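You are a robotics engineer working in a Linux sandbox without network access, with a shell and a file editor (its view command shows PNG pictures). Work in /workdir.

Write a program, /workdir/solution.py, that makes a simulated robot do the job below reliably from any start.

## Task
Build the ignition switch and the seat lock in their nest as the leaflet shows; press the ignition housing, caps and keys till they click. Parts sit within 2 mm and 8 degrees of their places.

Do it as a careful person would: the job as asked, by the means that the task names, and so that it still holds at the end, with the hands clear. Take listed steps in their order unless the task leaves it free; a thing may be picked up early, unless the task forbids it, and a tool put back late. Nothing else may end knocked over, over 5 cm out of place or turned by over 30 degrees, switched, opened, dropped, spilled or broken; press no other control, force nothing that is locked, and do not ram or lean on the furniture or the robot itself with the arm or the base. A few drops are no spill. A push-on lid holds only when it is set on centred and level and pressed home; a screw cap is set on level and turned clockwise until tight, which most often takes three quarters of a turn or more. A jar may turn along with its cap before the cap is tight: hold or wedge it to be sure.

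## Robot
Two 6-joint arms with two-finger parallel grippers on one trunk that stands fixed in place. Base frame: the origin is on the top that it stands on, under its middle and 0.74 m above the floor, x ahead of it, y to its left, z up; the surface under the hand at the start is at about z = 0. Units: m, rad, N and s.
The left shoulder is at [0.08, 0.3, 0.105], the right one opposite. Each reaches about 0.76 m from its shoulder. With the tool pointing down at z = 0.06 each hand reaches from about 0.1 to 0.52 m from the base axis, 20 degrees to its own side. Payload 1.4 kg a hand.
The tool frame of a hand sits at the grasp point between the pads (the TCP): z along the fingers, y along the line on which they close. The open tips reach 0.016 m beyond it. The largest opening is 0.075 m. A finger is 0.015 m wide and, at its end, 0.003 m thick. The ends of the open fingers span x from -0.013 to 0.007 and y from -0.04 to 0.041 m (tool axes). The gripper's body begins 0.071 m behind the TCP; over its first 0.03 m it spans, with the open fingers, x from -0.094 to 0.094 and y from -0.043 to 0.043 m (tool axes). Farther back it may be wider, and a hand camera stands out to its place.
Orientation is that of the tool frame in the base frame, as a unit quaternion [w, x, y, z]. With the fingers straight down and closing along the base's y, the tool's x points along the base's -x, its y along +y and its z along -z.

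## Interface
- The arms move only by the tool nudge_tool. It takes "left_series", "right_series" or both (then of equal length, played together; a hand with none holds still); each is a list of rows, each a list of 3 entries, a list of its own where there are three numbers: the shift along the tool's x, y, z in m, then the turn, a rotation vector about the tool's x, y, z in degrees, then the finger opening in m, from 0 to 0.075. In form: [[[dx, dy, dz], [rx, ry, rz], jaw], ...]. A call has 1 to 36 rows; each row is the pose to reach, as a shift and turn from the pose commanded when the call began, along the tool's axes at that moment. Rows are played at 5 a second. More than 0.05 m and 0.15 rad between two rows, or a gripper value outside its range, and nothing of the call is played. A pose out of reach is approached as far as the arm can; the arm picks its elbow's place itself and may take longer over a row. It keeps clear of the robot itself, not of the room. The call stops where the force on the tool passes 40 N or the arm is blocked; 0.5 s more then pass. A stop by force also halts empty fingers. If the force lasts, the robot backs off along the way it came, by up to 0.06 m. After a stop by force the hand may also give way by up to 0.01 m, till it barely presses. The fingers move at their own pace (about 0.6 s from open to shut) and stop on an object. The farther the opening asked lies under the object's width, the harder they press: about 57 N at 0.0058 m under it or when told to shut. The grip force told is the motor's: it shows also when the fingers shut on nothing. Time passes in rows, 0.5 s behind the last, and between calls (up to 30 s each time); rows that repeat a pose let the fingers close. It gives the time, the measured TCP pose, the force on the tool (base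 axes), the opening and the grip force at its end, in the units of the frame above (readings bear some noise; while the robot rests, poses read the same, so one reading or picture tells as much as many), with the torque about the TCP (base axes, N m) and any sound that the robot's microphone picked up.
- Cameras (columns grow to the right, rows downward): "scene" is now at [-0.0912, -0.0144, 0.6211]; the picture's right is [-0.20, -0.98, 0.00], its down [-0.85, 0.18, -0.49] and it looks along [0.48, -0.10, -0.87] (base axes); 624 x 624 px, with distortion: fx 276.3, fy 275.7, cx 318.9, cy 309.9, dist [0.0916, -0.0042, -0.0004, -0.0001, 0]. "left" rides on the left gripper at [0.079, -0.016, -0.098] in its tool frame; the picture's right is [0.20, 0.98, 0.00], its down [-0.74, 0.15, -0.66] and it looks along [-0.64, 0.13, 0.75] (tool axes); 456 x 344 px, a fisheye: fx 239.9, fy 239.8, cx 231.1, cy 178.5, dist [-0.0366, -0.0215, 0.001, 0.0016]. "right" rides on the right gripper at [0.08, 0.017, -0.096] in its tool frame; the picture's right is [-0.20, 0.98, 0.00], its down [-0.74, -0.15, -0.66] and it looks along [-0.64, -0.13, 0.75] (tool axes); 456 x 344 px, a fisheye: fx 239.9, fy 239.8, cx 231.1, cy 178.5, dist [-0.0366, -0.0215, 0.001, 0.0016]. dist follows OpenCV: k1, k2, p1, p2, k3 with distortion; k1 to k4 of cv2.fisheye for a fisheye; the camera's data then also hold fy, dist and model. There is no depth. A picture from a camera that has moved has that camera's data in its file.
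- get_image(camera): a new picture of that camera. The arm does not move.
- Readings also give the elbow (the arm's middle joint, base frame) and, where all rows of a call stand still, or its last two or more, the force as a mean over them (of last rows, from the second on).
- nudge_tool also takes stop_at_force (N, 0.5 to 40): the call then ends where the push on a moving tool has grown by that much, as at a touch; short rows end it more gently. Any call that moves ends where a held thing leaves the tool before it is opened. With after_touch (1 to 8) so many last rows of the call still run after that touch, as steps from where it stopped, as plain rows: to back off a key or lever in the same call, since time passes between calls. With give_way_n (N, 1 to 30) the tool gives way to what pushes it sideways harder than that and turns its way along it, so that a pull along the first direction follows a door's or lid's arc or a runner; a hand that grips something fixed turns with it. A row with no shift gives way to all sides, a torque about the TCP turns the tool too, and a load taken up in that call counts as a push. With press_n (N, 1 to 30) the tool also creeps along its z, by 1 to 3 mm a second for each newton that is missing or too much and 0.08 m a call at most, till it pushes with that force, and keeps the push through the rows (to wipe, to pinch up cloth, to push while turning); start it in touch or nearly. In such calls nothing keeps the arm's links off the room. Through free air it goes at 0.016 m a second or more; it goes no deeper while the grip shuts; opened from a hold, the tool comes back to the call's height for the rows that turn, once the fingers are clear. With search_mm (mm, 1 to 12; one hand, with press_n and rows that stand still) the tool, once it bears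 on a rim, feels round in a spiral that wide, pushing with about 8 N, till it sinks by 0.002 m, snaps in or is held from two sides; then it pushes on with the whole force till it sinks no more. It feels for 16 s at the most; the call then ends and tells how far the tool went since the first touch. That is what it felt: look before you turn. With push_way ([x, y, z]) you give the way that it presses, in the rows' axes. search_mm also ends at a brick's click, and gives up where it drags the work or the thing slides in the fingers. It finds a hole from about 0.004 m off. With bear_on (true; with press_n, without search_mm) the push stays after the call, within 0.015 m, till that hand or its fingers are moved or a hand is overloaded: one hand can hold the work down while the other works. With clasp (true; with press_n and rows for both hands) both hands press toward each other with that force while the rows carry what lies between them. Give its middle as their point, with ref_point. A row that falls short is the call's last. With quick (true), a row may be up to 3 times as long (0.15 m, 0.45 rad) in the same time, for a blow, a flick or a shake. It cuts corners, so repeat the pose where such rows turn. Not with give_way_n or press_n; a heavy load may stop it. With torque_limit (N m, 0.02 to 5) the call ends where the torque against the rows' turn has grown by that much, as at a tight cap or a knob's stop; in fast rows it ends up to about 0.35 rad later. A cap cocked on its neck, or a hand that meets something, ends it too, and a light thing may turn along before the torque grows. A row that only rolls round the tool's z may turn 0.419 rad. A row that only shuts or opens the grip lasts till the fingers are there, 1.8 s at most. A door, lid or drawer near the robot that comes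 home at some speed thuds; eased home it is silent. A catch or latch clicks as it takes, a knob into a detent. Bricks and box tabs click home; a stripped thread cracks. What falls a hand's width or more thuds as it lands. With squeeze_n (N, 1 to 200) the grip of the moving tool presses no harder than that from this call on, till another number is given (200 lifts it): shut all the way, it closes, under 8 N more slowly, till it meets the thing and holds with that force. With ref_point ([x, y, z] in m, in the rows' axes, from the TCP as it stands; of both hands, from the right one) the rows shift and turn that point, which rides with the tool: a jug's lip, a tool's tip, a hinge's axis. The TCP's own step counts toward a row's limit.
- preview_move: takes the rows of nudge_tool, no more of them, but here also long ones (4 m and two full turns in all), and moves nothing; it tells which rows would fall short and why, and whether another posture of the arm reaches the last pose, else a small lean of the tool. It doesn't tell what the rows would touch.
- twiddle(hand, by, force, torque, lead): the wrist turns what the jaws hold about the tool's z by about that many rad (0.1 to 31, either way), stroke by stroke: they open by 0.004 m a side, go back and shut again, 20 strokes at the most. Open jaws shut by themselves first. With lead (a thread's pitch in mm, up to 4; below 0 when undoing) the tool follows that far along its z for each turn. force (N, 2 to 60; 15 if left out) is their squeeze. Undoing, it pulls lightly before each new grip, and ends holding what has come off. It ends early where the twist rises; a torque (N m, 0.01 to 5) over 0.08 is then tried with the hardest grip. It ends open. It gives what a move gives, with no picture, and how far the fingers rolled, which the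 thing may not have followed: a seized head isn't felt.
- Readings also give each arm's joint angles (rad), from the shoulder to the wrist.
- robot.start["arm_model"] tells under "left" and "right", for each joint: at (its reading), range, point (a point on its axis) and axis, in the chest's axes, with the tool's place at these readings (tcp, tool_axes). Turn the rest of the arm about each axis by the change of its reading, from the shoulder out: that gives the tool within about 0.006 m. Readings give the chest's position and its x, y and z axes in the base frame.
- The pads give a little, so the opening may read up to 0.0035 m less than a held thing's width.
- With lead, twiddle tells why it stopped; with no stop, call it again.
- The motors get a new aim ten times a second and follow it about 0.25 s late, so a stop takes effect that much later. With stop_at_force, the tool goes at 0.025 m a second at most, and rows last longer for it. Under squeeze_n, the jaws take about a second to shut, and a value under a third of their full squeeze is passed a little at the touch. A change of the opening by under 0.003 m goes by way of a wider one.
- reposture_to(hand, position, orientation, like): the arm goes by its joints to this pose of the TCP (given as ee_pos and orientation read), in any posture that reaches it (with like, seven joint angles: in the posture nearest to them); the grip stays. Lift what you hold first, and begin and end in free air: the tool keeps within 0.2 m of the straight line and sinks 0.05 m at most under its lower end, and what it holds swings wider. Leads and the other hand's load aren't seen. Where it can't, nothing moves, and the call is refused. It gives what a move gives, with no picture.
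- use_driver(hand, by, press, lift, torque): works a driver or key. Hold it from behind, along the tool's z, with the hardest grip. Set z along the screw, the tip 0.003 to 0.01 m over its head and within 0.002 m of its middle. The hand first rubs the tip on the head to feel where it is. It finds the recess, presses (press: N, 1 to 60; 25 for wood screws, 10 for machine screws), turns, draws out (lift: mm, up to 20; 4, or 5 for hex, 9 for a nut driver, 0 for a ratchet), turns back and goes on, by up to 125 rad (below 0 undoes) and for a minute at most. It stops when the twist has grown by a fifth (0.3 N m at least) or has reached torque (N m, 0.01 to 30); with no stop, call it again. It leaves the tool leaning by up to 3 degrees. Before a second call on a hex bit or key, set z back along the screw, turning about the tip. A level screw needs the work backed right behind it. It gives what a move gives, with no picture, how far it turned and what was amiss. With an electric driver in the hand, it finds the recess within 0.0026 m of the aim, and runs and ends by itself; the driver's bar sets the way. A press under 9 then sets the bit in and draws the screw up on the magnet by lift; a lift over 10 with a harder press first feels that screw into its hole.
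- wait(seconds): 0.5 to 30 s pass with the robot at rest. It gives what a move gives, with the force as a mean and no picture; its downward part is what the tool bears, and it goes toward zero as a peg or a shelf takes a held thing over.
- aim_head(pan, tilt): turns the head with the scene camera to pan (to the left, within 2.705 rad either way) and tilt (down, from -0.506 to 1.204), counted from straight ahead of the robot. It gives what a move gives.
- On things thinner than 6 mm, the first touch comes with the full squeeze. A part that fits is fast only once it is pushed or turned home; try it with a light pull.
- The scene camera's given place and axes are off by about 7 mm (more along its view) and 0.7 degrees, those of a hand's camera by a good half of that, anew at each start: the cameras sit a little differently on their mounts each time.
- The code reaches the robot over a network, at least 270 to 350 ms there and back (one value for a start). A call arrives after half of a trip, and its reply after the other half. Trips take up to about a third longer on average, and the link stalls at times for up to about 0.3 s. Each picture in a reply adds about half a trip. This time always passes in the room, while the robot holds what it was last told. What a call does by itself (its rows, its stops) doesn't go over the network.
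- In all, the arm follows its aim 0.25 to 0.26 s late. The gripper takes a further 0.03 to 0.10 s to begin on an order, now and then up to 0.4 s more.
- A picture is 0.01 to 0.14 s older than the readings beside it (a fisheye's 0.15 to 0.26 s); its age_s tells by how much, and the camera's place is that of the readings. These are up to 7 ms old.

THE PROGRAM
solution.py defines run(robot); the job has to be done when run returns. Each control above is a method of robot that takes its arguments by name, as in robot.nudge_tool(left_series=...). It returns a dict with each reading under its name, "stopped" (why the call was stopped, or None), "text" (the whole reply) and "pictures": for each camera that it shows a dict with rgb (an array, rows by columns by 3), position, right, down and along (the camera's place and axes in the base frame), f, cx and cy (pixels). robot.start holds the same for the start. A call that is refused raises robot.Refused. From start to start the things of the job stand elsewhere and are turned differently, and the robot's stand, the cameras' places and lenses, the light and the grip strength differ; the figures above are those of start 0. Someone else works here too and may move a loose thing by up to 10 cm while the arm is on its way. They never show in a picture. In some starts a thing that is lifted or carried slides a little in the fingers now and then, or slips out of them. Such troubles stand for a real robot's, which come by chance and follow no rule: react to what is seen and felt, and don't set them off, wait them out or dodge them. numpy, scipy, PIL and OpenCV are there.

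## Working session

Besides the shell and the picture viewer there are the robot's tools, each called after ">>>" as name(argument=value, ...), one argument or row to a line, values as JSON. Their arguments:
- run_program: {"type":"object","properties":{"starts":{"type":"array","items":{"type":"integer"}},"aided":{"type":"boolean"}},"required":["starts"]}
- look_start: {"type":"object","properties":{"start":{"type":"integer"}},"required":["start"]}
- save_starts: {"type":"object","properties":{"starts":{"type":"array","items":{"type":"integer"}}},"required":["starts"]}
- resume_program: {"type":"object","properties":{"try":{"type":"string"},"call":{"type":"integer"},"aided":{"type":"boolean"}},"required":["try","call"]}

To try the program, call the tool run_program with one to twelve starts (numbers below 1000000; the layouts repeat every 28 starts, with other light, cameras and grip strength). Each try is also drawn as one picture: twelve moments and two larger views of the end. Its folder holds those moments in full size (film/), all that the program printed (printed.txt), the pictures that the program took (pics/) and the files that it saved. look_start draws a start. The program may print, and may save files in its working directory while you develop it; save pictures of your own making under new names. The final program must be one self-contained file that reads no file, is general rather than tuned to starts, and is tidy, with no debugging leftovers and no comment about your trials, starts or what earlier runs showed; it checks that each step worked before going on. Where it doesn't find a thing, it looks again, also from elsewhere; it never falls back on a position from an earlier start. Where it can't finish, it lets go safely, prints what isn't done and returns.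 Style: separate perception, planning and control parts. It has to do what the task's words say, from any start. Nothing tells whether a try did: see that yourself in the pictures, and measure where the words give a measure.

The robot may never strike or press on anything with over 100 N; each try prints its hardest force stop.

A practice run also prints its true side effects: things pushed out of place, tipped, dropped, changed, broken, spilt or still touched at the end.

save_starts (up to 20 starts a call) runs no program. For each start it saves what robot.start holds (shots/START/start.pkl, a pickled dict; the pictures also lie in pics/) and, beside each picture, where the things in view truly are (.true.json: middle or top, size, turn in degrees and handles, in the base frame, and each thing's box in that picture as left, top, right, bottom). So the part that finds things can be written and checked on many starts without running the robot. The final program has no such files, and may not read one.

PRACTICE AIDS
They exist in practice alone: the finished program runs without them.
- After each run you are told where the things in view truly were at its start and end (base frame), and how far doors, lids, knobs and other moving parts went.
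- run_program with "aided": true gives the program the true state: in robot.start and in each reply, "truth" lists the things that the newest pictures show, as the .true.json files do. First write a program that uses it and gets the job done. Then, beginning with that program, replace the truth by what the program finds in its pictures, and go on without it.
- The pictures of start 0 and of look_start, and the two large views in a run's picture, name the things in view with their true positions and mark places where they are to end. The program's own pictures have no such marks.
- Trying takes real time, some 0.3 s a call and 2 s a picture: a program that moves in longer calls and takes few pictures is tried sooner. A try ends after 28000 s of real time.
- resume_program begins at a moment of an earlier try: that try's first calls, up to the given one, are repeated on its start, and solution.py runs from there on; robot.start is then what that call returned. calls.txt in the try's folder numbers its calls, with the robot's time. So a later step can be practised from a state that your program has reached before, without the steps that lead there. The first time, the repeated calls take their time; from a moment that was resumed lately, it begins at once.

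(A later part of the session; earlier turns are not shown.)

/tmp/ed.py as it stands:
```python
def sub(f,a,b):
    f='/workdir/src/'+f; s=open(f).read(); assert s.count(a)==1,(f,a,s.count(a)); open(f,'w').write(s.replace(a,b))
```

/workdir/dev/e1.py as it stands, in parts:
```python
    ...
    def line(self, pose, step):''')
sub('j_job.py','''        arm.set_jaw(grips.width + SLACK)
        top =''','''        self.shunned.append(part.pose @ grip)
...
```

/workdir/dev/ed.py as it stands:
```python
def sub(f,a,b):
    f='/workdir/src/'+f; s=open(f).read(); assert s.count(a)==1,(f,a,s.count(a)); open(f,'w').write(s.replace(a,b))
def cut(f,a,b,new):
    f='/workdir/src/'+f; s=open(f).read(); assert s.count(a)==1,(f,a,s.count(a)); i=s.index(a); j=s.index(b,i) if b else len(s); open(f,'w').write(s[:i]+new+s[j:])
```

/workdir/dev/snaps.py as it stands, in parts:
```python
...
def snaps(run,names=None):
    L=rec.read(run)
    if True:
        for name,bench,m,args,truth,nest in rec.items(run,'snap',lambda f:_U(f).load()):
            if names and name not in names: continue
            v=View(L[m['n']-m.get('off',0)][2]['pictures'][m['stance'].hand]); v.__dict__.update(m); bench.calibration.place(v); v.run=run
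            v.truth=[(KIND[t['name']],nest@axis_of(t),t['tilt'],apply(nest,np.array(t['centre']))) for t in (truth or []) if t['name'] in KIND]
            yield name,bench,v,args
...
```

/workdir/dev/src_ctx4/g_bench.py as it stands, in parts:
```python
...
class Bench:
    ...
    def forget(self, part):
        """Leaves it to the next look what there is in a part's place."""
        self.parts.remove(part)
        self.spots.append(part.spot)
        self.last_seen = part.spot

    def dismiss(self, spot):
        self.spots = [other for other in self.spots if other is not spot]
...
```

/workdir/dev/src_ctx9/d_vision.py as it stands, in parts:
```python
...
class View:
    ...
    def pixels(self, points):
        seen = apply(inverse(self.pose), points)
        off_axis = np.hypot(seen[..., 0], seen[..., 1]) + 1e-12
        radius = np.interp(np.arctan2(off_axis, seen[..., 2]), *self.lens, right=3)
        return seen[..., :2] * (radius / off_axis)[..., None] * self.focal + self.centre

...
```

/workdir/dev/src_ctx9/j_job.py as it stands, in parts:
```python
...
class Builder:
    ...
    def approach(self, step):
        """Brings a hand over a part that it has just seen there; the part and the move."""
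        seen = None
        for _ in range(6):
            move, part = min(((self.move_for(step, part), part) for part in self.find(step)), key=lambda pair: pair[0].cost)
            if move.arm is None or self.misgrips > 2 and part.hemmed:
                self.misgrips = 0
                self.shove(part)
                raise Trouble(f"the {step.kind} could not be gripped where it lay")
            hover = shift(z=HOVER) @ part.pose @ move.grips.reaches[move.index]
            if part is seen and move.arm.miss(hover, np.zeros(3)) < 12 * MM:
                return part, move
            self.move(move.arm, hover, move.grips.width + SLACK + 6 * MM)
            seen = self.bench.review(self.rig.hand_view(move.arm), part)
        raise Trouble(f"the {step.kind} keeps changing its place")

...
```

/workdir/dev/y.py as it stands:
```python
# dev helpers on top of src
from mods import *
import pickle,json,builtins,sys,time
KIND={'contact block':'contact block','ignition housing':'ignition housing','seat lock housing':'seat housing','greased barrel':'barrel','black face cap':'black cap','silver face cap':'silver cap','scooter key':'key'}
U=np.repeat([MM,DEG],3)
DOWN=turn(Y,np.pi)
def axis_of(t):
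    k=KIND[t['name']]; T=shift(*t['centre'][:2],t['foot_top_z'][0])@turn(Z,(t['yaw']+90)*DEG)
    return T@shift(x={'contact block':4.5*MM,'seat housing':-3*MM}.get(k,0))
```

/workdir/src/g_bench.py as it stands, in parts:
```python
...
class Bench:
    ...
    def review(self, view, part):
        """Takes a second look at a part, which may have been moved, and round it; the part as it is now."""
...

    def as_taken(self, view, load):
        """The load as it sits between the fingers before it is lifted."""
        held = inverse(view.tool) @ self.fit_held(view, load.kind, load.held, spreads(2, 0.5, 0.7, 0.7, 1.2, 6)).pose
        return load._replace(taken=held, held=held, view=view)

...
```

```bash
cd /workdir && awk '/== seat lock barrel/,/== black/' runs/030_start1038/dbg.txt | cut -c1-140; sed -n '122,128p' runs/030_start1038/calls.txt | cut -c1-200; awk '/== ignition housing/,/== seat lock h/' runs/030_start1062/dbg.txt | cut -c1-140
```

```text
== seat lock barrel call 120 251s
  examine #122 [-234.  179.] d 79 barrel 0.82 silver 0.33 black  0.10 {err [-0.2 -1.4 -0.3] yaw 0 tilt 0/0}
  [124 271s]  {'right hand out of reach, approached as far as the arm can': 'row 36 (row 36: the arm would meet the other arm; short by 0.00
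!! seat lock barrel: the right arm fell short; trying again [125 272s]
  examine #129 [-234.  178.] d 79 barrel 0.85 silver 0.38 black  0.09 {err [-0.5 -1.1  0. ] yaw 0 tilt 0/0}
 grip left cost 10.7 lean 0 > 0  287s
  pinpoint #133 True 0.81 {err [-0.4 -1.7 -0.3] yaw 2 tilt 0/0}
  taken #136 open 13.3 0.7 [ 1.1 -0.5 -0.  -0.3 -0.7  0. ] {err [-0.6 -2.6 -1.2] yaw 1 tilt 1/2}
  sight nest True 0.77 [ 0.   0.1 -0.1  0.2  0.7  0.1]
  in hand #139 0.85  [ 0.  -0.  -0.1 -0.1 -0.7 -1.5] {err [ 0.6 -0.6  0.4] yaw 3 tilt 1/1} T [-0.1  0.4 24.9]
  sight nest True 0.77 [-0.   0.6  0.4  0.1  1.  -0. ]
  in hand #142 0.86  [ 0.1 -0.1  0.2 -0.   0.  -0. ] {err [ 0.  -0.1  0.5] yaw 3 tilt 0/1} T [-0.7  0.5 25.1]
 aligned [ 0.  -0.1 24.5  0.1  0.   0.2] 308s
  lowered True [-0.9 -0.7 -0.9 -0.2 -0.1 -0.3]
 inserted True [-0.9 -0.7 -0.9 -0.2 -0.1 -0.3] 312s
  sight nest True 0.77 [-0.2  0.3  0.1 -0.1  0.8 -0.2]
  in nest #147 0.94 vis 1.00 [-0.2 -0.  -0.7 -0.  -0.7 -1.5] {err [ 0.6  0.  -0.7] yaw -1 tilt 1/0}
== black cap call 147 316s
122 255.8 s get_image
123 262.6 s nudge_tool
124 270.7 s nudge_tool
125 271.8 s nudge_tool
126 280.0 s nudge_tool
127 281.2 s nudge_tool
128 286.9 s nudge_tool
== ignition housing call 73 180s
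  examine #75 [134.  -6.] d 67 igniti 0.71 seat h 0.35 silver 0.29 {err [ 0.1  1.1 -0.2] yaw 0 tilt 0/0}
  examine #77 [132.  -5.] d 88 igniti 0.70 seat h 0.43 silver 0.31 {err [ 0.9  0.2 -0.3] yaw 0 tilt 0/0}
  examine #79 [133.  -6.] d 68 igniti 0.72 seat h 0.33 silver 0.33 {err [0.6 0.3 0.1] yaw -0 tilt 0/0}
  examine #81 [133.  -6.] d 86 igniti 0.72 seat h 0.47 silver 0.37 {err [ 0.6  0.  -0.4] yaw 0 tilt 0/0}
  examine #83 [133.  -6.] d 68 igniti 0.72 seat h 0.37 silver 0.32 {err [ 0.6  0.1 -0.1] yaw 0 tilt 0/0}
  examine #85 [133.  -6.] d 85 igniti 0.74 seat h 0.47 silver 0.38 {err [ 0.8  0.  -0.3] yaw 1 tilt 0/0}
!! ignition housing: the ignition housing keeps changing its place; trying again [85 202s]
  examine #87 [133.  -6.] d 68 igniti 0.72 seat h 0.37 silver 0.32 {err [ 0.7  0.  -0. ] yaw -0 tilt 0/0}
  examine #89 [133.  -6.] d 86 igniti 0.74 seat h 0.45 silver 0.35 {err [ 0.4 -0.2 -0.3] yaw 0 tilt 0/0}
 grip right cost 0.6 lean 0 > 0  210s
  pinpoint #93 True 0.76 {err [ 0.7  0.  -0.5] yaw 1 tilt 0/0}
  taken #96 open 27.2 0.75 [ 0.2  1.8  0.2 -0.3  0.1 -0.5] {err [-0.5  1.6 -0.3] yaw 1 tilt 0/0}
  sight nest True 0.89 [-0.4  0.2  0.2  0.2 -0.3  0.1]
  in hand #99 0.87  [-0.1 -0.1 -0.   0.   0.1 -0.3] {err [ 0.3  0.8 -0.8] yaw 1 tilt 0/0} T [0.7 0.  9.3]
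  sight nest True 0.89 [ 0.   0.1 -0.   0.2 -0.1 -0. ]
  in hand #103 0.97  [ 0.1  0.1  0.1 -0.   0.1  0.2] {err [ 0.6  0.5 -1.1] yaw 1 tilt 0/0} T [0.5 0.4 9. ]
 aligned [-0.4  0.5 14.4 -0.  -0.1 -0.4] 232s
  [104 236s] stopped in row 2 (right hand): it sank and bears again, or is held from two sides; the commanded pose is now the measured one {
 inserted True [-0.4  0.8 -0.6  0.4 -0.3 -0.3] 237s
== seat lock housing call 107 240s
```

```bash
cd /workdir/dev && python - <<'E'
from ed import *
sub('j_job.py','''        seen = None
        for _ in range(6):''','''        seen, spots = None, []
        for _ in range(6):''')
sub('j_job.py','''            seen = self.bench.review(''','''            spots.append(part.spot)
            if sum(np.linalg.norm(spot - part.spot) < 5 * MM for spot in spots) > 2:
                return part, move
            seen = self.bench.review(''')
E
cd .. && python dev/dropstub.py 0.3 1
```

```text
(no output)
```

>>> run_program(
  starts=[1036,1037,1039,1040,1041,1042],
  aided=true,
)

```text
start 1036: the program ran to its end; ended at 771 s after 370 calls; force stops 0; side effects: none; picture: runs/031_start1036/film.png
truly, at the start (base frame, m): contact block middle [0.387, -0.18, 0.01], turned 18.0 degrees; seat lock housing middle [0.256, -0.431, 0.015], turned -177.0 degrees; greased barrel middle [0.188, 0.0, 0.017], turned 46.0 degrees; greased barrel middle [0.369, -0.058, 0.017], turned 121.0 degrees; ignition housing middle [0.177, 0.218, 0.015], turned -167.0 degrees; black face cap middle [0.34, 0.027, 0.008], turned 103.0 degrees; silver face cap middle [0.324, -0.226, 0.008], turned 14.0 degrees; scooter key middle [0.333, -0.331, 0.031], turned -90.0 degrees; scooter key middle [0.333, -0.373, 0.031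], turned -90.0 degrees; stock carton middle [0.65, 0.38, 0.045], turned -84.0 degrees; leaflet middle [0.585, -0.039, 0.133], turned -90.0 degrees; stock carton middle [0.66, -0.57, 0.045], turned -94.0 degrees
truly, at the end (base frame, m): contact block middle [0.294, -0.07, 0.016], turned -89.0 degrees; seat lock housing middle [0.301, -0.144, 0.021], turned -90.0 degrees; greased barrel middle [0.298, -0.145, 0.026], turned 91.0 degrees; greased barrel middle [0.298, -0.07, 0.04], turned 95.0 degrees; ignition housing middle [0.298, -0.07, 0.035], turned 89.0 degrees; black face cap middle [0.298, -0.07, 0.051], turned -47.0 degrees; silver face cap middle [0.298, -0.144, 0.037], turned 30.0 degrees; scooter key middle [0.297, -0.07, 0.056], turned -90.0 degrees; scooter key middle [0.297, -0.145, 0.042], turned -90.0 degrees; stock carton middle [0.65, 0.38, 0.045], turned -84.0 degrees

start 1037: the program ran to its end; ended at 495 s after 244 calls; force stops 0; side effects: none; picture: runs/031_start1037/film.png
truly, at the start (base frame, m): contact block middle [0.371, -0.154, 0.01], turned -11.0 degrees; seat lock housing middle [0.413, 0.061, 0.015], turned -157.0 degrees; greased barrel middle [0.304, 0.293, 0.017], turned 76.0 degrees; greased barrel middle [0.458, 0.24, 0.017], turned -153.0 degrees; ignition housing middle [0.297, 0.123, 0.015], turned 72.0 degrees; black face cap middle [0.298, 0.202, 0.008], turned -147.0 degrees; silver face cap middle [0.183, 0.077, 0.008], turned -50.0 degrees; scooter key middle [0.333, -0.281, 0.031], turned -90.0 degrees; scooter key middle [0.333, -0.323, 0.031], turned -90.0 degrees; stock carton middle [0.65, 0.43, 0.045], turned -84.0 degrees; leaflet middle [0.592, -0.029, 0.133], turned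 -99.0 degrees; stock carton middle [0.66, -0.52, 0.045], turned -94.0 degrees
truly, at the end (base frame, m): contact block middle [0.293, -0.02, 0.016], turned -90.0 degrees; seat lock housing middle [0.301, -0.094, 0.021], turned -88.0 degrees; greased barrel middle [0.298, -0.094, 0.026], turned -88.0 degrees; ignition housing middle [0.298, -0.02, 0.035], turned 91.0 degrees; black face cap middle [0.298, -0.02, 0.051], turned -146.0 degrees; silver face cap middle [0.298, -0.094, 0.037], turned -80.0 degrees; scooter key middle [0.297, -0.019, 0.056], turned -90.0 degrees; scooter key middle [0.298, -0.094, 0.042], turned -90.0 degrees; stock carton middle [0.65, 0.43, 0.045], turned -84.0 degrees

start 1039: the program ran to its end; ended at 757 s after 365 calls; force stops 0; side effects: none; picture: runs/031_start1039/film.png
truly, at the start (base frame, m): contact block middle [0.287, 0.284, 0.01], turned 173.0 degrees; seat lock housing middle [0.166, 0.048, 0.015], turned -179.0 degrees; greased barrel middle [0.336, 0.079, 0.017], turned 47.0 degrees; greased barrel middle [0.315, 0.192, 0.017], turned -34.0 degrees; ignition housing middle [0.198, 0.107, 0.015], turned -29.0 degrees; black face cap middle [0.399, -0.028, 0.008], turned 63.0 degrees; silver face cap middle [0.436, 0.115, 0.008], turned -92.0 degrees; scooter key middle [0.333, -0.281, 0.031], turned -90.0 degrees; scooter key middle [0.333, -0.323, 0.031], turned -90.0 degrees; stock carton middle [0.65, 0.43, 0.045], turned -84.0 degrees; leaflet middle [0.585, 0.004, 0.133], turned -88.0 degrees; stock carton middle [0.66, -0.52, 0.045], turned -94.0 degrees
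truly, at the end (base frame, m): contact block middle [0.294, -0.02, 0.016], turned -90.0 degrees; seat lock housing middle [0.301, -0.094, 0.021], turned -90.0 degrees; greased barrel middle [0.298, -0.094, 0.026], turned 92.0 degrees; greased barrel middle [0.298, -0.02, 0.04], turned -90.0 degrees; ignition housing middle [0.298, -0.02, 0.035], turned -90.0 degrees; black face cap middle [0.298, -0.02, 0.051], turned 33.0 degrees; silver face cap middle [0.298, -0.094, 0.037], turned 111.0 degrees; scooter key middle [0.298, -0.02, 0.056], turned -91.0 degrees; scooter key middle [0.297, -0.094, 0.042], turned -90.0 degrees; stock carton middle [0.65, 0.43, 0.045], turned -84.0 degrees

start 1040: the program ran to its end; ended at 886 s after 392 calls; force stops 0; side effects: sc cap black is still touched; picture: runs/031_start1040/film.png
truly, at the start (base frame, m): contact block middle [0.227, 0.129, 0.01], turned 43.0 degrees; seat lock housing middle [0.356, 0.103, 0.015], turned -157.0 degrees; greased barrel middle [0.134, -0.07, 0.017], turned 54.0 degrees; greased barrel middle [0.397, 0.216, 0.017], turned -166.0 degrees; ignition housing middle [0.285, 0.32, 0.015], turned -119.0 degrees; black face cap middle [0.343, -0.206, 0.008], turned 158.0 degrees; silver face cap middle [0.135, -0.009, 0.008], turned 30.0 degrees; scooter key middle [0.333, -0.281, 0.031], turned -90.0 degrees; scooter key middle [0.333, -0.323, 0.031], turned -90.0 degrees; stock carton middle [0.65, 0.43, 0.045], turned -84.0 degrees; leaflet middle [0.56, -0.016, 0.133], turned -96.0 degrees; stock carton middle [0.66, -0.52, 0.045], turned -94.0 degrees
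truly, at the end (base frame, m): contact block middle [0.294, -0.02, 0.016], turned -89.0 degrees; seat lock housing middle [0.301, -0.094, 0.021], turned -90.0 degrees; greased barrel middle [0.298, -0.02, 0.04], turned 88.0 degrees; greased barrel middle [0.298, -0.094, 0.026], turned 87.0 degrees; ignition housing middle [0.298, -0.02, 0.035], turned 89.0 degrees; black face cap middle [0.297, -0.019, 0.065], turned 26.0 degrees; silver face cap middle [0.135, -0.009, 0.008], turned 30.0 degrees; scooter key middle [0.333, -0.281, 0.031], turned -90.0 degrees; scooter key middle [0.333, -0.323, 0.031], turned -90.0 degrees; leaflet middle [0.56, -0.016, 0.133], turned -96.0 degrees
ABORTED

start 1041: the program ran to its end; ended at 431 s after 221 calls; force stops 0; side effects: none; picture: runs/031_start1041/film.png
truly, at the start (base frame, m): contact block middle [0.378, -0.264, 0.01], turned -165.0 degrees; seat lock housing middle [0.174, -0.127, 0.015], turned 11.0 degrees; greased barrel middle [0.354, 0.017, 0.017], turned 121.0 degrees; greased barrel middle [0.432, 0.209, 0.017], turned 61.0 degrees; ignition housing middle [0.092, -0.066, 0.015], turned 175.0 degrees; black face cap middle [0.14, 0.038, 0.008], turned 42.0 degrees; silver face cap middle [0.398, -0.066, 0.008], turned -31.0 degrees; scooter key middle [0.333, -0.331, 0.031], turned -90.0 degrees; scooter key middle [0.333, -0.373, 0.031], turned -90.0 degrees; leaflet middle [0.597, -0.167, 0.133], turned -94.0 degrees; stock carton middle [0.65, 0.38, 0.045], turned -84.0 degrees; stock carton middle [0.66, -0.57, 0.045], turned -94.0 degrees
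truly, at the end (base frame, m): contact block middle [0.293, -0.07, 0.016], turned -90.0 degrees; seat lock housing middle [0.301, -0.144, 0.021], turned -90.0 degrees; greased barrel middle [0.298, -0.07, 0.04], turned 92.0 degrees; greased barrel middle [0.298, -0.143, 0.026], turned 87.0 degrees; ignition housing middle [0.298, -0.07, 0.035], turned -89.0 degrees; black face cap middle [0.298, -0.07, 0.051], turned 12.0 degrees; silver face cap middle [0.298, -0.144, 0.037], turned -42.0 degrees; scooter key middle [0.297, -0.07, 0.056], turned -90.0 degrees; scooter key middle [0.297, -0.143, 0.042], turned -90.0 degrees; stock carton middle [0.65, 0.38, 0.045], turned -84.0 degrees

start 1042: the program ran to its end; ended at 505 s after 243 calls; force stops 0; side effects: none; picture: runs/031_start1042/film.png
truly, at the start (base frame, m): contact block middle [0.134, 0.078, 0.01], turned -177.0 degrees; seat lock housing middle [0.255, -0.213, 0.015], turned -14.0 degrees; greased barrel middle [0.376, 0.14, 0.017], turned -4.0 degrees; greased barrel middle [0.41, 0.043, 0.017], turned -101.0 degrees; ignition housing middle [0.238, 0.136, 0.015], turned 95.0 degrees; black face cap middle [0.348, -0.076, 0.008], turned 16.0 degrees; silver face cap middle [0.418, -0.048, 0.008], turned -149.0 degrees; scooter key middle [0.333, -0.181, 0.031], turned -90.0 degrees; scooter key middle [0.333, -0.223, 0.031], turned -90.0 degrees; leaflet middle [0.57, 0.113, 0.133], turned -95.0 degrees; stock carton middle [0.66, -0.42, 0.045], turned -94.0 degrees; stock carton middle [0.65, 0.53, 0.045], turned -84.0 degrees
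truly, at the end (base frame, m): contact block middle [0.293, 0.08, 0.016], turned -91.0 degrees; seat lock housing middle [0.301, 0.006, 0.021], turned -91.0 degrees; greased barrel middle [0.298, 0.006, 0.026], turned -92.0 degrees; ignition housing middle [0.298, 0.08, 0.035], turned 90.0 degrees; black face cap middle [0.298, 0.08, 0.051], turned -60.0 degrees; silver face cap middle [0.298, 0.006, 0.037], turned -180.0 degrees; scooter key middle [0.298, 0.006, 0.042], turned -90.0 degrees; scooter key middle [0.299, 0.08, 0.056], turned 90.0 degrees; stock carton middle [0.66, -0.42, 0.045], turned -94.0 degrees
```

```bash
cd /workdir; cat > dev/tr.sh <<'E'
#!/bin/bash
# tr.sh runnumber : troubles of all starts
for r in /workdir/runs/$1_*; do echo "# ${r##*start}"; grep -h '!!\|SLID\|STOPOVER\|HOOK\|pop\|DROP\|Error\|^END' $r/dbg.txt | sed 's/; trying again//; s/; the commanded pose is now the measured one//; s/\.0\b//g; s/  */ /g' | cut -c1-${2:-140}; done
E
chmod +x dev/tr.sh; dev/tr.sh 031
```

```text
# 1036
 grip right cost 4.6 lean -0 > 0 STOPOVER 126s
DROP contact block [ 78. -29. 124.] lies [([102, -122, 10], 0)]
!! contact block: dropped on purpose [63 146s]
 grip right cost 5.6 lean -0 > 0 STOPOVER 157s
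!! contact block: the contact block does not go home [117 268s]
!! contact block: the contact block does not go home [127 298s]
DROP seat housing [ -29. -311. 149.] lies [([-38, -330, 15], 0)]
!! seat lock housing: dropped on purpose [203 454s]
DROP barrel [ 1. 33. 106.] lies [([-110, 102, 17], 0), ([-0, 32, 40], 0)]
!! ignition barrel: dropped on purpose [252 544s]
END 771s
# 1037
DROP contact block [-1. 35. 65.] lies [([-5, 32, 16], 0)]
!! contact block: dropped on purpose [56 126s]
!! seat lock housing: the seat lock housing does not go home [111 256s]
END 495s
# 1039
DROP seat housing [ 5. -50. 83.] lies [([-59, -76, 14], 90)]
!! seat lock housing: dropped on purpose [91 197s]
 grip right cost 9 lean -32 > 42 STOPOVER 246s
!! seat lock housing: the fingers met something on their way to the seat housing [106 255s]
 grip left cost 8.8 lean 32 > -42 STOPOVER 270s
DROP black cap [102. 25. 74.] lies [([100, 22, 8], 0)]
!! black cap: dropped on purpose [207 445s]
!! black cap: the fingers met something on their way to the black cap [217 460s]
DROP silver cap [ 2. -43. 92.] lies [([51, -46, 11], 161)]
!! silver cap: dropped on purpose [258 540s]
 grip right cost 12.4 lean 32 > -40 STOPOVER 573s
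DROP silver cap [ -48. -261. 50.] lies [([-46, -252, 33], 89)]
!! silver cap: dropped on purpose [284 604s]
END 757s
# 1040
DROP contact block [-16. 73. 121.] lies [([-19, 126, 10], 0)]
!! contact block: dropped on purpose [53 128s]
DROP black cap [ -2. 33. 109.] lies [([143, 173, 14], 90)]
!! black cap: dropped on purpose [183 375s]
 grip left cost 11 lean 22 > 20 STOPOVER 455s
!! black cap: the black cap does not go home [266 578s]
!! black cap: the black cap does not go home [275 611s]
!! black cap: the black cap does not go home [308 680s]
!! black cap: the black cap does not go home [317 713s]
!! black cap: the black cap does not go home [345 774s]
!! black cap: the black cap does not go home [358 809s]
!! black cap: the black cap does not go home [392 886s]
END 886s
# 1041
END 430s
# 1042
!! black cap: the fingers met something on their way to the black cap [159 333s]
END 504s
```

```bash
cd /workdir && awk '/DROP black/,0' runs/031_start1040/dbg.txt | grep -v 'sight\|look at' | sed 's/; the commanded pose is now the measured one//; s/  */ /g' | cut -c1-175 | head -64; cat dev/pv.py
```

```text
DROP black cap [ -2. 33. 109.] lies [([143.0, 173.0, 14.0], 90)]
!! black cap: dropped on purpose; trying again [183 375s]
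 locate [ 27. -19.] [185, 187, 189]
 candidate 11.7 like 0.54 room 1.0 [-1. 33. 50.] {err [-143.7 -140.2 35.6] yaw -4 tilt 5/90} 1s
 candidate 6.5 like 0.47 room 1.0 [136. 87. 79.] {err [ -6.7 -85.7 65.4] yaw 3 tilt 130/90} 1s
 candidate 11.4 like 0.72 room 1.0 [114. -21. 86.] {err [ -29.5 -193.7 71.7] yaw 2 tilt 93/90} 1s
 candidate -0.0 like 0.19 room 0.0 [48. 47. -1.] {err [ -95.1 -126.4 -14.5] yaw 5 tilt 46/90} 0s
 candidate 14.3 like 0.50 room 1.0 [104. -71. 86.] {err [ -38.8 -244.4 72.2] yaw -1 tilt 131/90} 1s
 pinpoint #191 False 0.25 {err [ -29.5 -193.7 71.7] yaw 2 tilt 93/90}
 locate [114. -21.] [193, 195, 197]
 candidate 10.8 like 0.65 room 0.0 [203. -2. 64.] {err [ 59.5 -174.8 50. ] yaw 4 tilt 31/90} 1s
 candidate 26.6 like 0.69 room 0.0 [ 180. -120. 64.] {err [ 36.8 -293.3 49.6] yaw 1 tilt 94/90} 0s
 candidate 10.1 like 0.73 room 0.0 [183. 6. 18.] {err [ 39.6 -166.7 3.5] yaw -5 tilt 100/90} 0s
 candidate 11.4 like 0.80 room 0.0 [194. 0. 48.] {err [ 51.1 -172.6 33.7] yaw 5 tilt 70/90} 1s
survey ['nest', 'leaflet', 'barrel stand', 'key holder'] 2 [[138, 172], [-240, 100], [322, -358]]
 examine #203 [138. 172.] d 111 black 0.80 silver 0.11 {err [ 3.2 1.6 -0.4] yaw -0 tilt 91/90}
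 examine #205 [146. 175.] d 123 black 0.59 silver 0.19 {err [ 6.8 2.7 -4.3] yaw -7 tilt 0/90}
 examine #207 [150. 176.] d 80 black 0.80 silver 0.31 {err [ 1.2 0.1 -0.6] yaw 0 tilt 89/90}
 examine #209 [144. 173.] d 115 black 0.71 silver 0.17 {err [ 2.9 2.2 -0. ] yaw 3 tilt 88/90}
 grip left cost 11.0 lean 22 > 20 STOPOVER 455s
 pinpoint #212 True 0.66 {err [ 3.2 2.1 -0.1] yaw 3 tilt 87/90}
 taken #215 open 26.7 0.63 [ 0.8 0.6 0.8 -0.2 0.3 0. ] {err [ 4. 2.5 -0.8] yaw 2 tilt 87/90}
 in hand #218 0.5 [ 0. 0. -0.4 0.3 -0.8 0.9] {err [ 1.6 -3.2 -0.5] yaw 3 tilt 89/87} T [ 5.4 0.5 10.3]
 in hand #222 0.69 [-0.3 0. 0.1 0.1 0.3 0.2] {err [ 1.4 -3.7 -0.7] yaw 2 tilt 90/87} T [ 5.3 1. 10.2]
 aligned [ 1.3 2.5 0.3 -0.1 -0.2 -0. ] 476s
 lowered True [-0.5 0. -0.3 0.1 -0.2 -0. ]
 examine #227 [-150. 150.] d 110 black 0.78 silver 0.30 {err [ 0.3 -2.1 -0.5] yaw 1 tilt 90/90}
 pinpoint #230 True 0.62 {err [ 0.6 -0.8 -0.3] yaw -2 tilt 93/90}
 examine #230 [-225. 88.] d 146 black 0.18 silver 0.17 BLANK
 grip right cost 5.9 lean 33 > -60 496s
 pinpoint #233 True 0.67 {err [ 0. -0.4 -0.7] yaw -4 tilt 94/90}
 taken #236 open 26.6 0.21 [ 0.1 0.3 -0.4 2.8 0.8 -0. ] {err [-0. -0.2 -1.1] yaw -2 tilt 95/90}
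 in hand #239 0.68 [-0.8 0. -0.1 -0.6 -0.3 -1.2] {err [ 0.9 -0.5 1.4] yaw 3 tilt 20/165} T [-3.7 0.7 17.1]
 in hand #242 0.71 [ 0.1 0.1 -0.2 0. -0.1 0.1] {err [ 0.8 -1.2 2. ] yaw 4 tilt 20/166} T [-4.5 0.8 16.8]
 aligned [ 0.1 0.5 1.7 -0.1 -0.3 -0.1] 516s
 lowered True [-0.9 0. 0.9 0. 0.1 -0.2]
 examine #247 [ -51. -251.] d 116 black 0.75 silver 0.32 {err [ 0.4 -0.7 0.2] yaw 3 tilt 0/180}
 examine #249 [ -52. -252.] d 86 black 0.69 silver 0.20 {err [ 0.5 -1.9 0.3] yaw 3 tilt 0/180}
 grip right cost 0.9 lean -0 > 0 530s
 pinpoint #252 True 0.85 {err [ 0.7 -2. 0.3] yaw 3 tilt 0/180}
 taken #255 open 26.9 0.87 [-0.4 -0.1 0.3 0.2 0.5 0. ] {err [ 1.2 -1.1 0.5] yaw 3 tilt 1/180}
 in hand #258 0.94 [ 0. -0. -0.1 -0. 0.7 0. ] {err [ 0.7 0.6 -0.2] yaw 3 tilt 0/179} T [ 2.5 0.4 13.1]
 in hand #260 0.9 [-0.4 -0. -0.3 -0. 0.3 0. ] {err [-0.2 0.3 -0.1] yaw 3 tilt 1/179} T [ 1.1 -0.3 12.9]
 in hand #264 0.99 [ 0.3 0. 0.3 0.1 -1. -0. ] {err [-0.1 -0.6 -1.1] yaw 3 tilt 1/178} T [ 2.2 0.2 12.3]
 aligned [-0.2 0.2 15.9 -0.5 -1. 0.2] 558s
 [265 577s] {'the right tool went since the first touch': [0.0003, 0.0004, -0.0001]}
 inserted False [-1.7 2.1 12.9 1.4 0.5 -0.2] 578s
!! black cap: the black cap does not go home; trying again [266 578s]
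 in hand #269 0.96 [ 0. 0. -0.2 0.1 0.8 0. ] {err [ 0. 1.3 -0.6] yaw 3 tilt 1/179} T [ 3.1 -0.2 12.6]
 in hand #273 0.99 [-0.1 -0. 0.1 -0.1 -0.2 0. ] {err [ 0.2 1.3 -0.2] yaw 3 tilt 0/178} T [ 3. -0.1 13.1]
 aligned [ 0.2 -0.4 13.8 -0. -0.2 0.2] 592s
 [274 610s] {'the right tool went since the first touch': [0.0003, 0.0002, -0.0001]}
 inserted False [-0.2 -1. 13. -0.2 0. -0.2] 611s
!! black cap: the black cap does not go home; trying again [275 611s]
 in hand #278 0.68 [-0.1 -0. -0.2 -0.1 0.5 0. ] {err [ 0.6 2. -0.3] yaw 3 tilt 1/179} T [ 3.7 0.3 12.8]
 in hand #282 0.71 [ 0.1 -0. 0. -0. -0.2 0. ] {err [ 0.1 1.7 -0.3] yaw 3 tilt 0/178} T [ 3.4 -0.2 12.8]
 aligned [-0.3 0.1 2.7 -0.2 0. 0.1] 622s
 lowered True [-0.6 0.3 0.1 -0.1 0.1 0.1]
 examine #287 [-150. -51.] d 117 black 0.65 silver 0.08 {err [ 0.5 0.8 -0.3] yaw 3 tilt 0/180}
 examine #289 [-150. -51.] d 87 black 0.68 silver 0.33 {err [ 0.1 0.3 -0.2] yaw 3 tilt 0/180}
 grip right cost 0.9 lean -0 > 0 632s
 pinpoint #292 True 0.76 {err [-0.2 0.7 -0.1] yaw 3 tilt 0/180}
 taken #295 open 26.8 0.74 [ 0.2 0.1 0.2 -0.5 0.1 -0. ] {err [-0.2 1.7 -0.2] yaw 4 tilt 1/180}
 in hand #298 0.86 [-0.2 -0.1 -0.3 -0. 1.1 -0. ] {err [ 0.2 -0.3 0.1] yaw 4 tilt 1/180} T [ 0.9 -0.3 13. ]
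# pv.py run off n.. : pictures of calls side by side
from y import *
import rec
L=rec.read(sys.argv[1]); off=int(sys.argv[2]); ims=[]
for n in map(int,sys.argv[3:]):
    p=next(iter(L[n-off][2]['pictures'].values())); im=np.array(p['rgb'],np.uint8)
    im=cv2.resize(im,(456,456))[60:322] if im.shape[0]>400 else im[:262]
    im=np.ascontiguousarray(im); cv2.putText(im,str(n),(5,20),0,.6,(255,0,0),2); ims.append(im)
while len(ims)%3: ims.append(ims[0]*0)
cv2.imwrite('/tmp/a.png',np.vstack([np.hstack(ims[i:i+3]) for i in range(0,len(ims),3)])[...,::-1])
```

```bash
cd /workdir/dev && cat snaps.py && cat > i1.py <<'E'
# crops of examine/pinpoint views round the black cap
from snaps import *
def crop(v,c,r=40,g=.5):
    p=v.pixels(c).astype(int); im=cv2.copyMakeBorder(v.rgb,r,r,r,r,0)[p[1]:p[1]+2*r,p[0]:p[0]+2*r]
    return cv2.resize(np.uint8(255*(im/255.)**g),(200,200),interpolation=cv2.INTER_CUBIC)
def sheet(ims,n=6):
    while len(ims)%n: ims.append(ims[0]*0)
    cv2.imwrite('/tmp/a.png',np.vstack([np.hstack(ims[i:i+n]) for i in range(0,len(ims),n)])[...,::-1])
E
cat ../src/d_vision.py
```

```text
from y import *
import rec,cam,glob,os
from geom import overlay
class _U(pickle.Unpickler):
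    def find_class(s,m,n):
        if n=='Load': return _L
        return super().find_class(m,n)
class _L(Load):
    def __new__(c,*a): return Load(*a) if len(a)>=6 else Load(*a[:3],a[2]-2*MM,*a[3:])
def snaps(run,names=None):
    L=rec.read(run)
    if True:
        for name,bench,m,args,truth,nest in rec.items(run,'snap',lambda f:_U(f).load()):
            if names and name not in names: continue
            v=View(L[m['n']-m.get('off',0)][2]['pictures'][m['stance'].hand]); v.__dict__.update(m); bench.calibration.place(v); v.run=run
            v.truth=[(KIND[t['name']],nest@axis_of(t),t['tilt'],apply(nest,np.array(t['centre']))) for t in (truth or []) if t['name'] in KIND]
            yield name,bench,v,args
def runs(pat): return sorted(os.path.basename(r) for r in glob.glob('/workdir/runs/'+pat) if os.path.exists(r+'/snap.pk'))
def show_fit(v,shape,pose,hiding,backdrop,across=80,size=230):
    step=max(.6,v.size_of(Body(shape,pose))/across); f=Fitter(Patch(v,apply(pose,shape.corners),7*step,step,hiding),backdrop); f.explain(shape,pose)
    R=np.zeros_like(f.actual); R[f.used]=f.residual; M=np.zeros_like(R); M[f.used]=f.actual[f.used]-f.residual
    g=lambda a:cv2.resize(np.clip(128+a[...,0]*500,0,255).astype(np.uint8),(size*a.shape[1]//max(a.shape),size*a.shape[0]//max(a.shape)),interpolation=cv2.INTER_NEAREST)
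    pad=lambda a:np.dstack([np.pad(a,((0,size-a.shape[0]),(0,size-a.shape[1])))]*3)
    return [overlay(v,shape,pose,size)]+[pad(g(a)) for a in (f.actual,M,R)],f.explained/f.bare
def locs(pat):
    "recorded fixture searches: run, bench, views, kind, name, likely, truth"
    for run in runs(pat):
        L=None
        for _,b,v0,(metas,kind,name,likely) in snaps(run,['locate']):
            L=L or rec.read(run); V=[]
            for m in metas:
                v=View(L[m['n']-m.get('off',0)][2]['pictures'][m['stance'].hand]); v.__dict__.update(m); b.calibration.place(v); V.append(v)
            for n,(s,p) in list(b.fixtures.items()): b.fixtures[n]=Body(SHAPES[n],p)
            b.built=[Body(SHAPES[st.kind],x.pose) for st,x in zip(STEPS,b.built)]
            T=[t for t in v0.truth if t[0]==kind]; T=min(T,key=lambda t:np.linalg.norm(t[3][:2]-(b.fixtures[name].pose[:2,3] if isinstance(name,str) else name))) if T else None
            yield run,b,V,kind,name,likely,T


# ======================================================================== perception: pictures

def blur(image, sigma):
    return cv2.GaussianBlur(image, (0, 0), sigma).reshape(image.shape)


def sample(image, pixels):
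    return cv2.remap(image, pixels.astype(np.float32), None, cv2.INTER_LINEAR)


class View:
    """One picture: its lens, its camera's pose, and its colours as tones against the mat."""

    GLARE = 1.8         # highlights are cut off at this multiple of the mat's colour
    HAND_ROWS = 262     # the gripper's body fills a hand camera's picture below this row

    def __init__(self, picture):
        u, _, vt = np.linalg.svd(np.array([picture["right"], picture["down"], picture["along"]]).T)
        self.pose = frame(u @ vt, picture["position"])
        self.focal = np.array([picture["f"], picture["fy"]])
        self.centre = np.array([picture["cx"], picture["cy"]])
        self.rgb = np.asarray(picture["rgb"], np.float32)
        self.valid = np.ones(self.rgb.shape[:2], np.float32)
        k, angle = picture["dist"], np.linspace(0, 1.15, 600)
        if picture["model"] == "fisheye":
            radius = angle * np.polyval([k[3], k[2], k[1], k[0], 1], angle ** 2)
            self.valid[self.rgb.max(2) < 3] = 0
            self.valid[self.HAND_ROWS:] = 0
        else:
            angle = angle[angle < 1.0]
            radius = np.tan(angle) * np.polyval([k[4], k[1], k[0], 1], np.tan(angle) ** 2)
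        self.lens = angle, radius
        self.fingers, self.robot = [], []
        self.mat = self._mat_colour()
        light = np.minimum(self.rgb / self.mat, self.GLARE) ** 2
        self.tones = np.dstack([(light.mean(2) - 1) / 2, light[..., 0] - light[..., 2]]).astype(np.float32)

    def _mat_colour(self):
        colours = self.rgb[::4, ::4][self.valid[::4, ::4] > 0]
        blueness = (colours[:, 2] - colours[:, 0]) / (colours.sum(1) + 60)
        return np.median(colours[blueness > np.percentile(blueness, 95) - 0.03], axis=0)

    @property
    def eye(self):
        return self.pose[:3, 3]

    def pixels(self, points):
        seen = apply(inverse(self.pose), points)
        off_axis = np.hypot(seen[..., 0], seen[..., 1]) + 1e-12
        radius = np.interp(np.arctan2(off_axis, seen[..., 2]), *self.lens, right=3)
        return seen[..., :2] * (radius / off_axis)[..., None] * self.focal + self.centre

    def rays(self, pixels):
        flat = (pixels - self.centre) / self.focal
        radius = np.hypot(flat[..., 0], flat[..., 1]) + 1e-12
        angle = np.interp(radius, *self.lens[::-1])
        seen = np.concatenate([flat * (np.sin(angle) / radius)[..., None], np.cos(angle)[..., None]], -1)
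        return seen @ self.pose[:3, :3].T

    def on_level(self, pixels, height):
        rays = self.rays(pixels)
        return self.eye + rays * (height - self.eye[2]) / np.minimum(rays[..., 2:], -1e-3)

    def size_of(self, body):
        """How many pixels across the body appears."""
        return np.ptp(self.pixels(apply(body.pose, body.shape.corners)), axis=0).max()

    def shows(self, point, border=0):
        u, v = self.pixels(point)
        rows, columns = self.valid.shape
        return border <= u < columns - border and border <= v < rows - border and self.valid[int(v), int(u)] > 0


class Patch:
    """The part of a view round some points, on a grid of the given step."""

    def __init__(self, view, points, margin, step, hiding=()):
        pixels = view.pixels(points)
        size = np.array(view.valid.shape[::-1])
        self.low = np.clip(pixels.min(0) - margin, -20, size - 10)
        self.step, self.view = step, view
        high = np.clip(pixels.max(0) + margin, self.low + 12 * step, size + 20)
        self.grid = np.dstack(np.meshgrid(*(np.arange(a, b, step) for a, b in zip(self.low, high))))
        self.rays = view.rays(self.grid).astype(np.float32)
        self.tones = sample(blur(view.tones, 0.45 * step) if step > 1.2 else view.tones, self.grid)
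        valid = sample(view.valid, self.grid) > 0.99
        for body in hiding:
            valid &= body.shape.render(body.pose, view.eye, self.rays)[1] < 0
        self.valid = cv2.erode(valid.astype(np.float32), np.ones((2 * int(np.ceil(2 / step)) + 1,) * 2))

    def detail(self, image, sigma):
        """The image less its surroundings, judged from the valid pixels alone."""
        valid = self.valid[..., None]
        return (image - blur(image * valid, sigma) / (blur(valid, sigma) + 1e-3)) * valid


Match = namedtuple("Match", "score pose")
score_of = attrgetter("score")


def best_match(view, shape, poses, reach, hiding=(), across=28, toll=0.0):
    """Slides a rendering of each pose over the view by up to reach pixels, which costs the toll; the best one.

    The score is 1 for a perfect likeness.  The pose is moved sideways as seen from the camera.
    """
    points = np.vstack([apply(pose, shape.corners) for pose in poses])
    step = max(0.8, view.size_of(Body(shape, poses[0])) / across)
    model = Patch(view, points, 5 * step, step)
    model.valid[:] = 1
    slack = int(np.ceil(reach / step))
    seen = Patch(view, points, (5 + slack) * step, step, hiding)
    actual = seen.detail(blur(seen.tones, 0.6), 4)
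    if any(a < m for a, m in zip(actual.shape, model.tones.shape)):
        return Match(-1, poses[0])
    power = (actual ** 2).sum(2)
    best = Match(-1, poses[0])
    for pose in poses:
        _, face, tones = shape.render(pose, view.eye, model.rays)
        support = cv2.dilate((face >= 0).astype(np.float32), np.ones((5, 5)))
        expected = model.detail(blur(tones, np.hypot(0.6, 0.8 / step)), 4) * support[..., None]
        energy = (expected ** 2).sum(2)
        shared, found, visible = (cv2.matchTemplate(a, b, cv2.TM_CCORR)
                                  for a, b in ((actual, expected), (power, support), (seen.valid, energy)))
        score = 2 * shared / (found + visible + 0.2 * (energy.sum() - visible) + 1e-6)
        moves = seen.low - model.low + np.dstack(np.indices(score.shape)[::-1]) * step
        _, top, _, where = cv2.minMaxLoc(score - toll * (moves ** 2).sum(2) / reach ** 2)
        if top > best.score:
            middle = apply(pose, shape.middle)
            ray = view.rays(view.pixels(middle) + moves[where[::-1]])
            moved = view.eye + ray * np.linalg.norm(middle - view.eye) - middle
            best = Match(top, frame(origin=moved) @ pose)
    return best


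Fit = namedtuple("Fit", "pose information likeness visible")


class Fitter:
    """Fits a shape's pose to a patch, in front of known bodies; each face's tone may differ from its paint."""

    SHARPNESS = 0.8         # blur of the lens, in pixels
    SURROUND = 3.0          # tones are compared with their surroundings over so many grid steps
    PAINT_SPREAD = 0.2
    SHEEN = 0.4             # how much a tone may vary across its face, against the paint's spread
    NOISE = 0.02
    CORRELATION = 12        # so many neighbouring pixels count as one reading

    def __init__(self, patch, backdrop=()):
        self.patch = patch
        self.sigma = np.hypot(0.6, self.SHARPNESS / patch.step)
        self.actual = patch.detail(blur(patch.tones, 0.6), self.SURROUND)
        along_u, along_v = np.gradient(patch.rays, axis=1), np.gradient(patch.rays, axis=0)
        area = (np.cross(along_u, along_v) * patch.rays).sum(2, keepdims=True) + 1e-12
        self.dual = np.cross(along_v, patch.rays) / area, np.cross(patch.rays, along_u) / area
        size = patch.valid.shape
        self.far_depth, self.far_face = np.full(size, 9, np.float32), np.full(size, -1)
        self.far_tones = np.zeros((*size, 2), np.float32)
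        for number, body in enumerate(backdrop, 1):
            depth, face, tones = body.shape.render(body.pose, patch.view.eye, patch.rays)
            nearer = depth < self.far_depth
            self.far_depth[nearer], self.far_tones[nearer] = depth[nearer], tones[nearer]
            self.far_face[nearer] = face[nearer] + 200 * number

    def _layers(self, face):
        """For each face that matters its mask, and for the larger ones two ramps across it."""
        counts = np.bincount(face[self.used] + 1, minlength=2)[1:]
        self.faces = np.argsort(-counts)[:min(30, max(1, (counts >= 3).sum()))]
        masks = (face[..., None] == self.faces).astype(np.float32)
        layers, large = [masks], masks[..., :max(1, min(12, (counts >= 30).sum()))]
        for ramp in np.indices(face.shape, np.float32)[..., None]:
            area = large.sum((0, 1)) + 1e-6
            ramp = (ramp - (ramp * large).sum((0, 1)) / area) * large
            layers.append(ramp * self.SHEEN / np.sqrt((ramp ** 2).sum((0, 1)) / area + 1))
        return np.dstack(layers)

    def _streak(self, shape, pose, face):
        """The mask of the brightest streak along the round side of a part that lies."""
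        sides = face[self.body & (shape.faces[face, 3] > 0.5)]
        if abs(pose[2, 2]) > 0.9 or len(sides) < 30:
            return np.zeros(face.shape, np.float32)
        mask = self.body & (face == np.bincount(sides).argmax())
        across = self.patch.rays @ np.cross(pose[:3, 2], self.patch.view.eye - pose[:3, 3]) * mask
        streaks = np.exp(-(across[..., None] / np.abs(across).max() - np.linspace(-0.75, 0.75, 13)) ** 2 / 0.04)
        streaks *= mask[..., None]
        brightness = (streaks * self.patch.tones[..., :1]).sum((0, 1)) / (streaks.sum((0, 1)) + 1)
        return 2 * streaks[..., brightness.argmax()].astype(np.float32)

    def explain(self, shape, pose):
        """Renders the shape and chooses the faces' tones; keeps what the pose step needs."""
        patch = self.patch
        depth, face, tones = shape.render(pose, patch.view.eye, patch.rays)
        self.body = (face >= 0) & (depth < self.far_depth + 0.3 * MM)
        self.depth = np.where(self.body, depth, 9).astype(np.float32)
        covered = cv2.dilate(((face >= 0) & ~self.body).astype(np.float32), np.ones((3, 3)))
        self.used = cv2.dilate(self.body.astype(np.float32), np.ones((5, 5))) * patch.valid > covered
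        tones = np.where(self.body[..., None], tones, self.far_tones)
        layers = [tones, self._layers(np.where(self.body, face, self.far_face)), self._streak(shape, pose, face)]
        layers = blur(np.dstack(layers), self.sigma)
        detail = patch.detail(layers, self.SURROUND)[self.used]
        actual, self.basis = self.actual[self.used], detail[:, 2:]
        stiffness = np.eye(self.basis.shape[1]) * self.CORRELATION * (self.NOISE / self.PAINT_SPREAD) ** 2
        self.weight = np.ones(len(actual), np.float32)
        for _ in range(2):
            self.inverse = np.linalg.inv((self.basis.T * self.weight) @ self.basis + stiffness)
            self.repaint = self.inverse @ ((self.basis.T * self.weight) @ (actual - detail[:, :2]))
            self.residual = actual - detail[:, :2] - self.basis @ self.repaint
            error = (self.residual ** 2).sum(1)
            self.noise = np.median(np.append(error, 0)) + self.NOISE ** 2 / 4
            self.weight = 1 / (1 + error / (9 * self.noise))
        self.image = (layers[..., :2] + layers[..., 2:] @ self.repaint).astype(np.float32)
        behind = self.far_tones + (self.far_face[..., None] == self.faces) @ self.repaint[:len(self.faces)]
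        self.behind = blur(behind.astype(np.float32), self.sigma)
        self.bare = ((actual - patch.detail(self.behind, self.SURROUND)[self.used]) ** 2).sum() + 1e-6
        self.explained = self.bare - error.sum()

    def credit(self, shape, pose):
        """How much detail the shape explains, less the cost of repainting it."""
        self.explain(shape, pose)
        return self.explained - (self.repaint ** 2).sum() * self.CORRELATION * (self.NOISE / self.PAINT_SPREAD) ** 2

    def gain(self, shape, pose):
        """The credit as a share of all the patch's detail."""
        return self.credit(shape, pose) / ((self.actual ** 2).sum() + 1e-6)

    def slopes(self, pose):
        """How the used pixels change with a twist of the pose in its own axes."""
        patch = self.patch
        depth = cv2.erode(self.depth, np.ones((5, 5)))[..., None]
        free = 1 - blur(self.body.astype(np.float32), self.sigma)[..., None]
        pull = sum((np.gradient(self.image, axis=axis) - free * np.gradient(self.behind, axis=axis))[..., None]
                   * (dual / depth)[:, :, None] for axis, dual in zip((1, 0), self.dual)) @ pose[:3, :3]
        points = apply(inverse(pose), patch.view.eye + patch.rays * np.minimum(depth, 1))
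        slopes = -np.concatenate([pull, np.cross(points[:, :, None], pull)], -1)
        slopes = slopes.reshape(*depth.shape[:2], 12).astype(np.float32)
        return patch.detail(slopes, self.SURROUND)[self.used].reshape(-1, 2, 6)

    def normal_equations(self, slopes):
        matrix, vector = 0, 0
        for channel in range(2):
            weighted = slopes[:, channel].T.astype(float) * self.weight
            coupling = weighted @ self.basis
            matrix += weighted @ slopes[:, channel] - coupling @ self.inverse @ coupling.T
            vector += weighted @ self.residual[:, channel]
        scale = 1 / (self.noise * self.CORRELATION)
        return matrix * scale, vector * scale


def fit_pose(view, shape, pose, spread, hiding=(), backdrop=(), start=None, across=(30, 70), misfit=np.zeros((6, 6))):
    """Refines a pose that is known to within spread (six numbers, or a covariance, in its own axes).

    The misfit is the covariance of the errors in turn and distance that remain in any picture because the
    shape is not exact; they leave the shape's place in the picture as it is.
    """
    prior = np.linalg.inv(spread if np.ndim(spread) == 2 else np.diag(np.square(spread)))
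    found = pose if start is None else start
    for size in across:
        step = max(0.6, view.size_of(Body(shape, found)) / size)
        fitter = Fitter(Patch(view, apply(found, shape.corners), 7 * step, step, hiding), backdrop)
        for _ in range(4):
            fitter.explain(shape, found)
            matrix, vector = fitter.normal_equations(fitter.slopes(found))
            sideways = np.vstack([skew(apply(inverse(found), view.eye) - shape.middle), np.zeros((3, 3))])
            in_place = np.eye(6) - sideways @ np.linalg.pinv(sideways.T @ matrix @ sideways, 1e-9) @ sideways.T @ matrix
            trust = np.linalg.inv(np.eye(6) + matrix @ in_place @ misfit @ in_place.T)
            matrix, vector = trust @ matrix, trust @ vector
            change = np.linalg.solve(matrix + prior, vector - prior @ untwist(inverse(pose) @ found))
            found = found @ twist(change)
            if change @ (matrix + prior) @ change < 0.5:
                break
    visible = (fitter.body * fitter.patch.valid).sum() / (fitter.body.sum() + 1)
    return Fit(found, matrix, fitter.explained / fitter.bare, visible)
```

```bash
cd /workdir/dev && cat > i2.py <<'E'
from i1 import *
ims=[]
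for run,ns in (('031_start1040',(203,207,212,227,230,233,236,239,247,249,252,255,258,287,292)),('031_start1041',None),('031_start1039',None)):
    k=0
    for name,b,v,a in snaps(run,['examine','pinpoint','as_taken','in_hand']):
        T=[t for t in v.truth if t[0]=='black cap']
        if not T: continue
        if name=='examine' and np.linalg.norm(a[0]-T[0][3][:2])>.02: continue
        if name!='examine' and a[0].kind!='black cap': continue
        if ns and v.n not in ns or not ns and k>=5: continue
        im=crop(v,T[0][3],45); cv2.putText(im,'%d %s %d'%(v.n,name[:4],T[0][2]),(3,14),0,.5,(255,0,0),1); ims.append(im); k+=1
sheet(ims[:24])
E
OMP_NUM_THREADS=1 python i2.py
```

```text
(no output)
```

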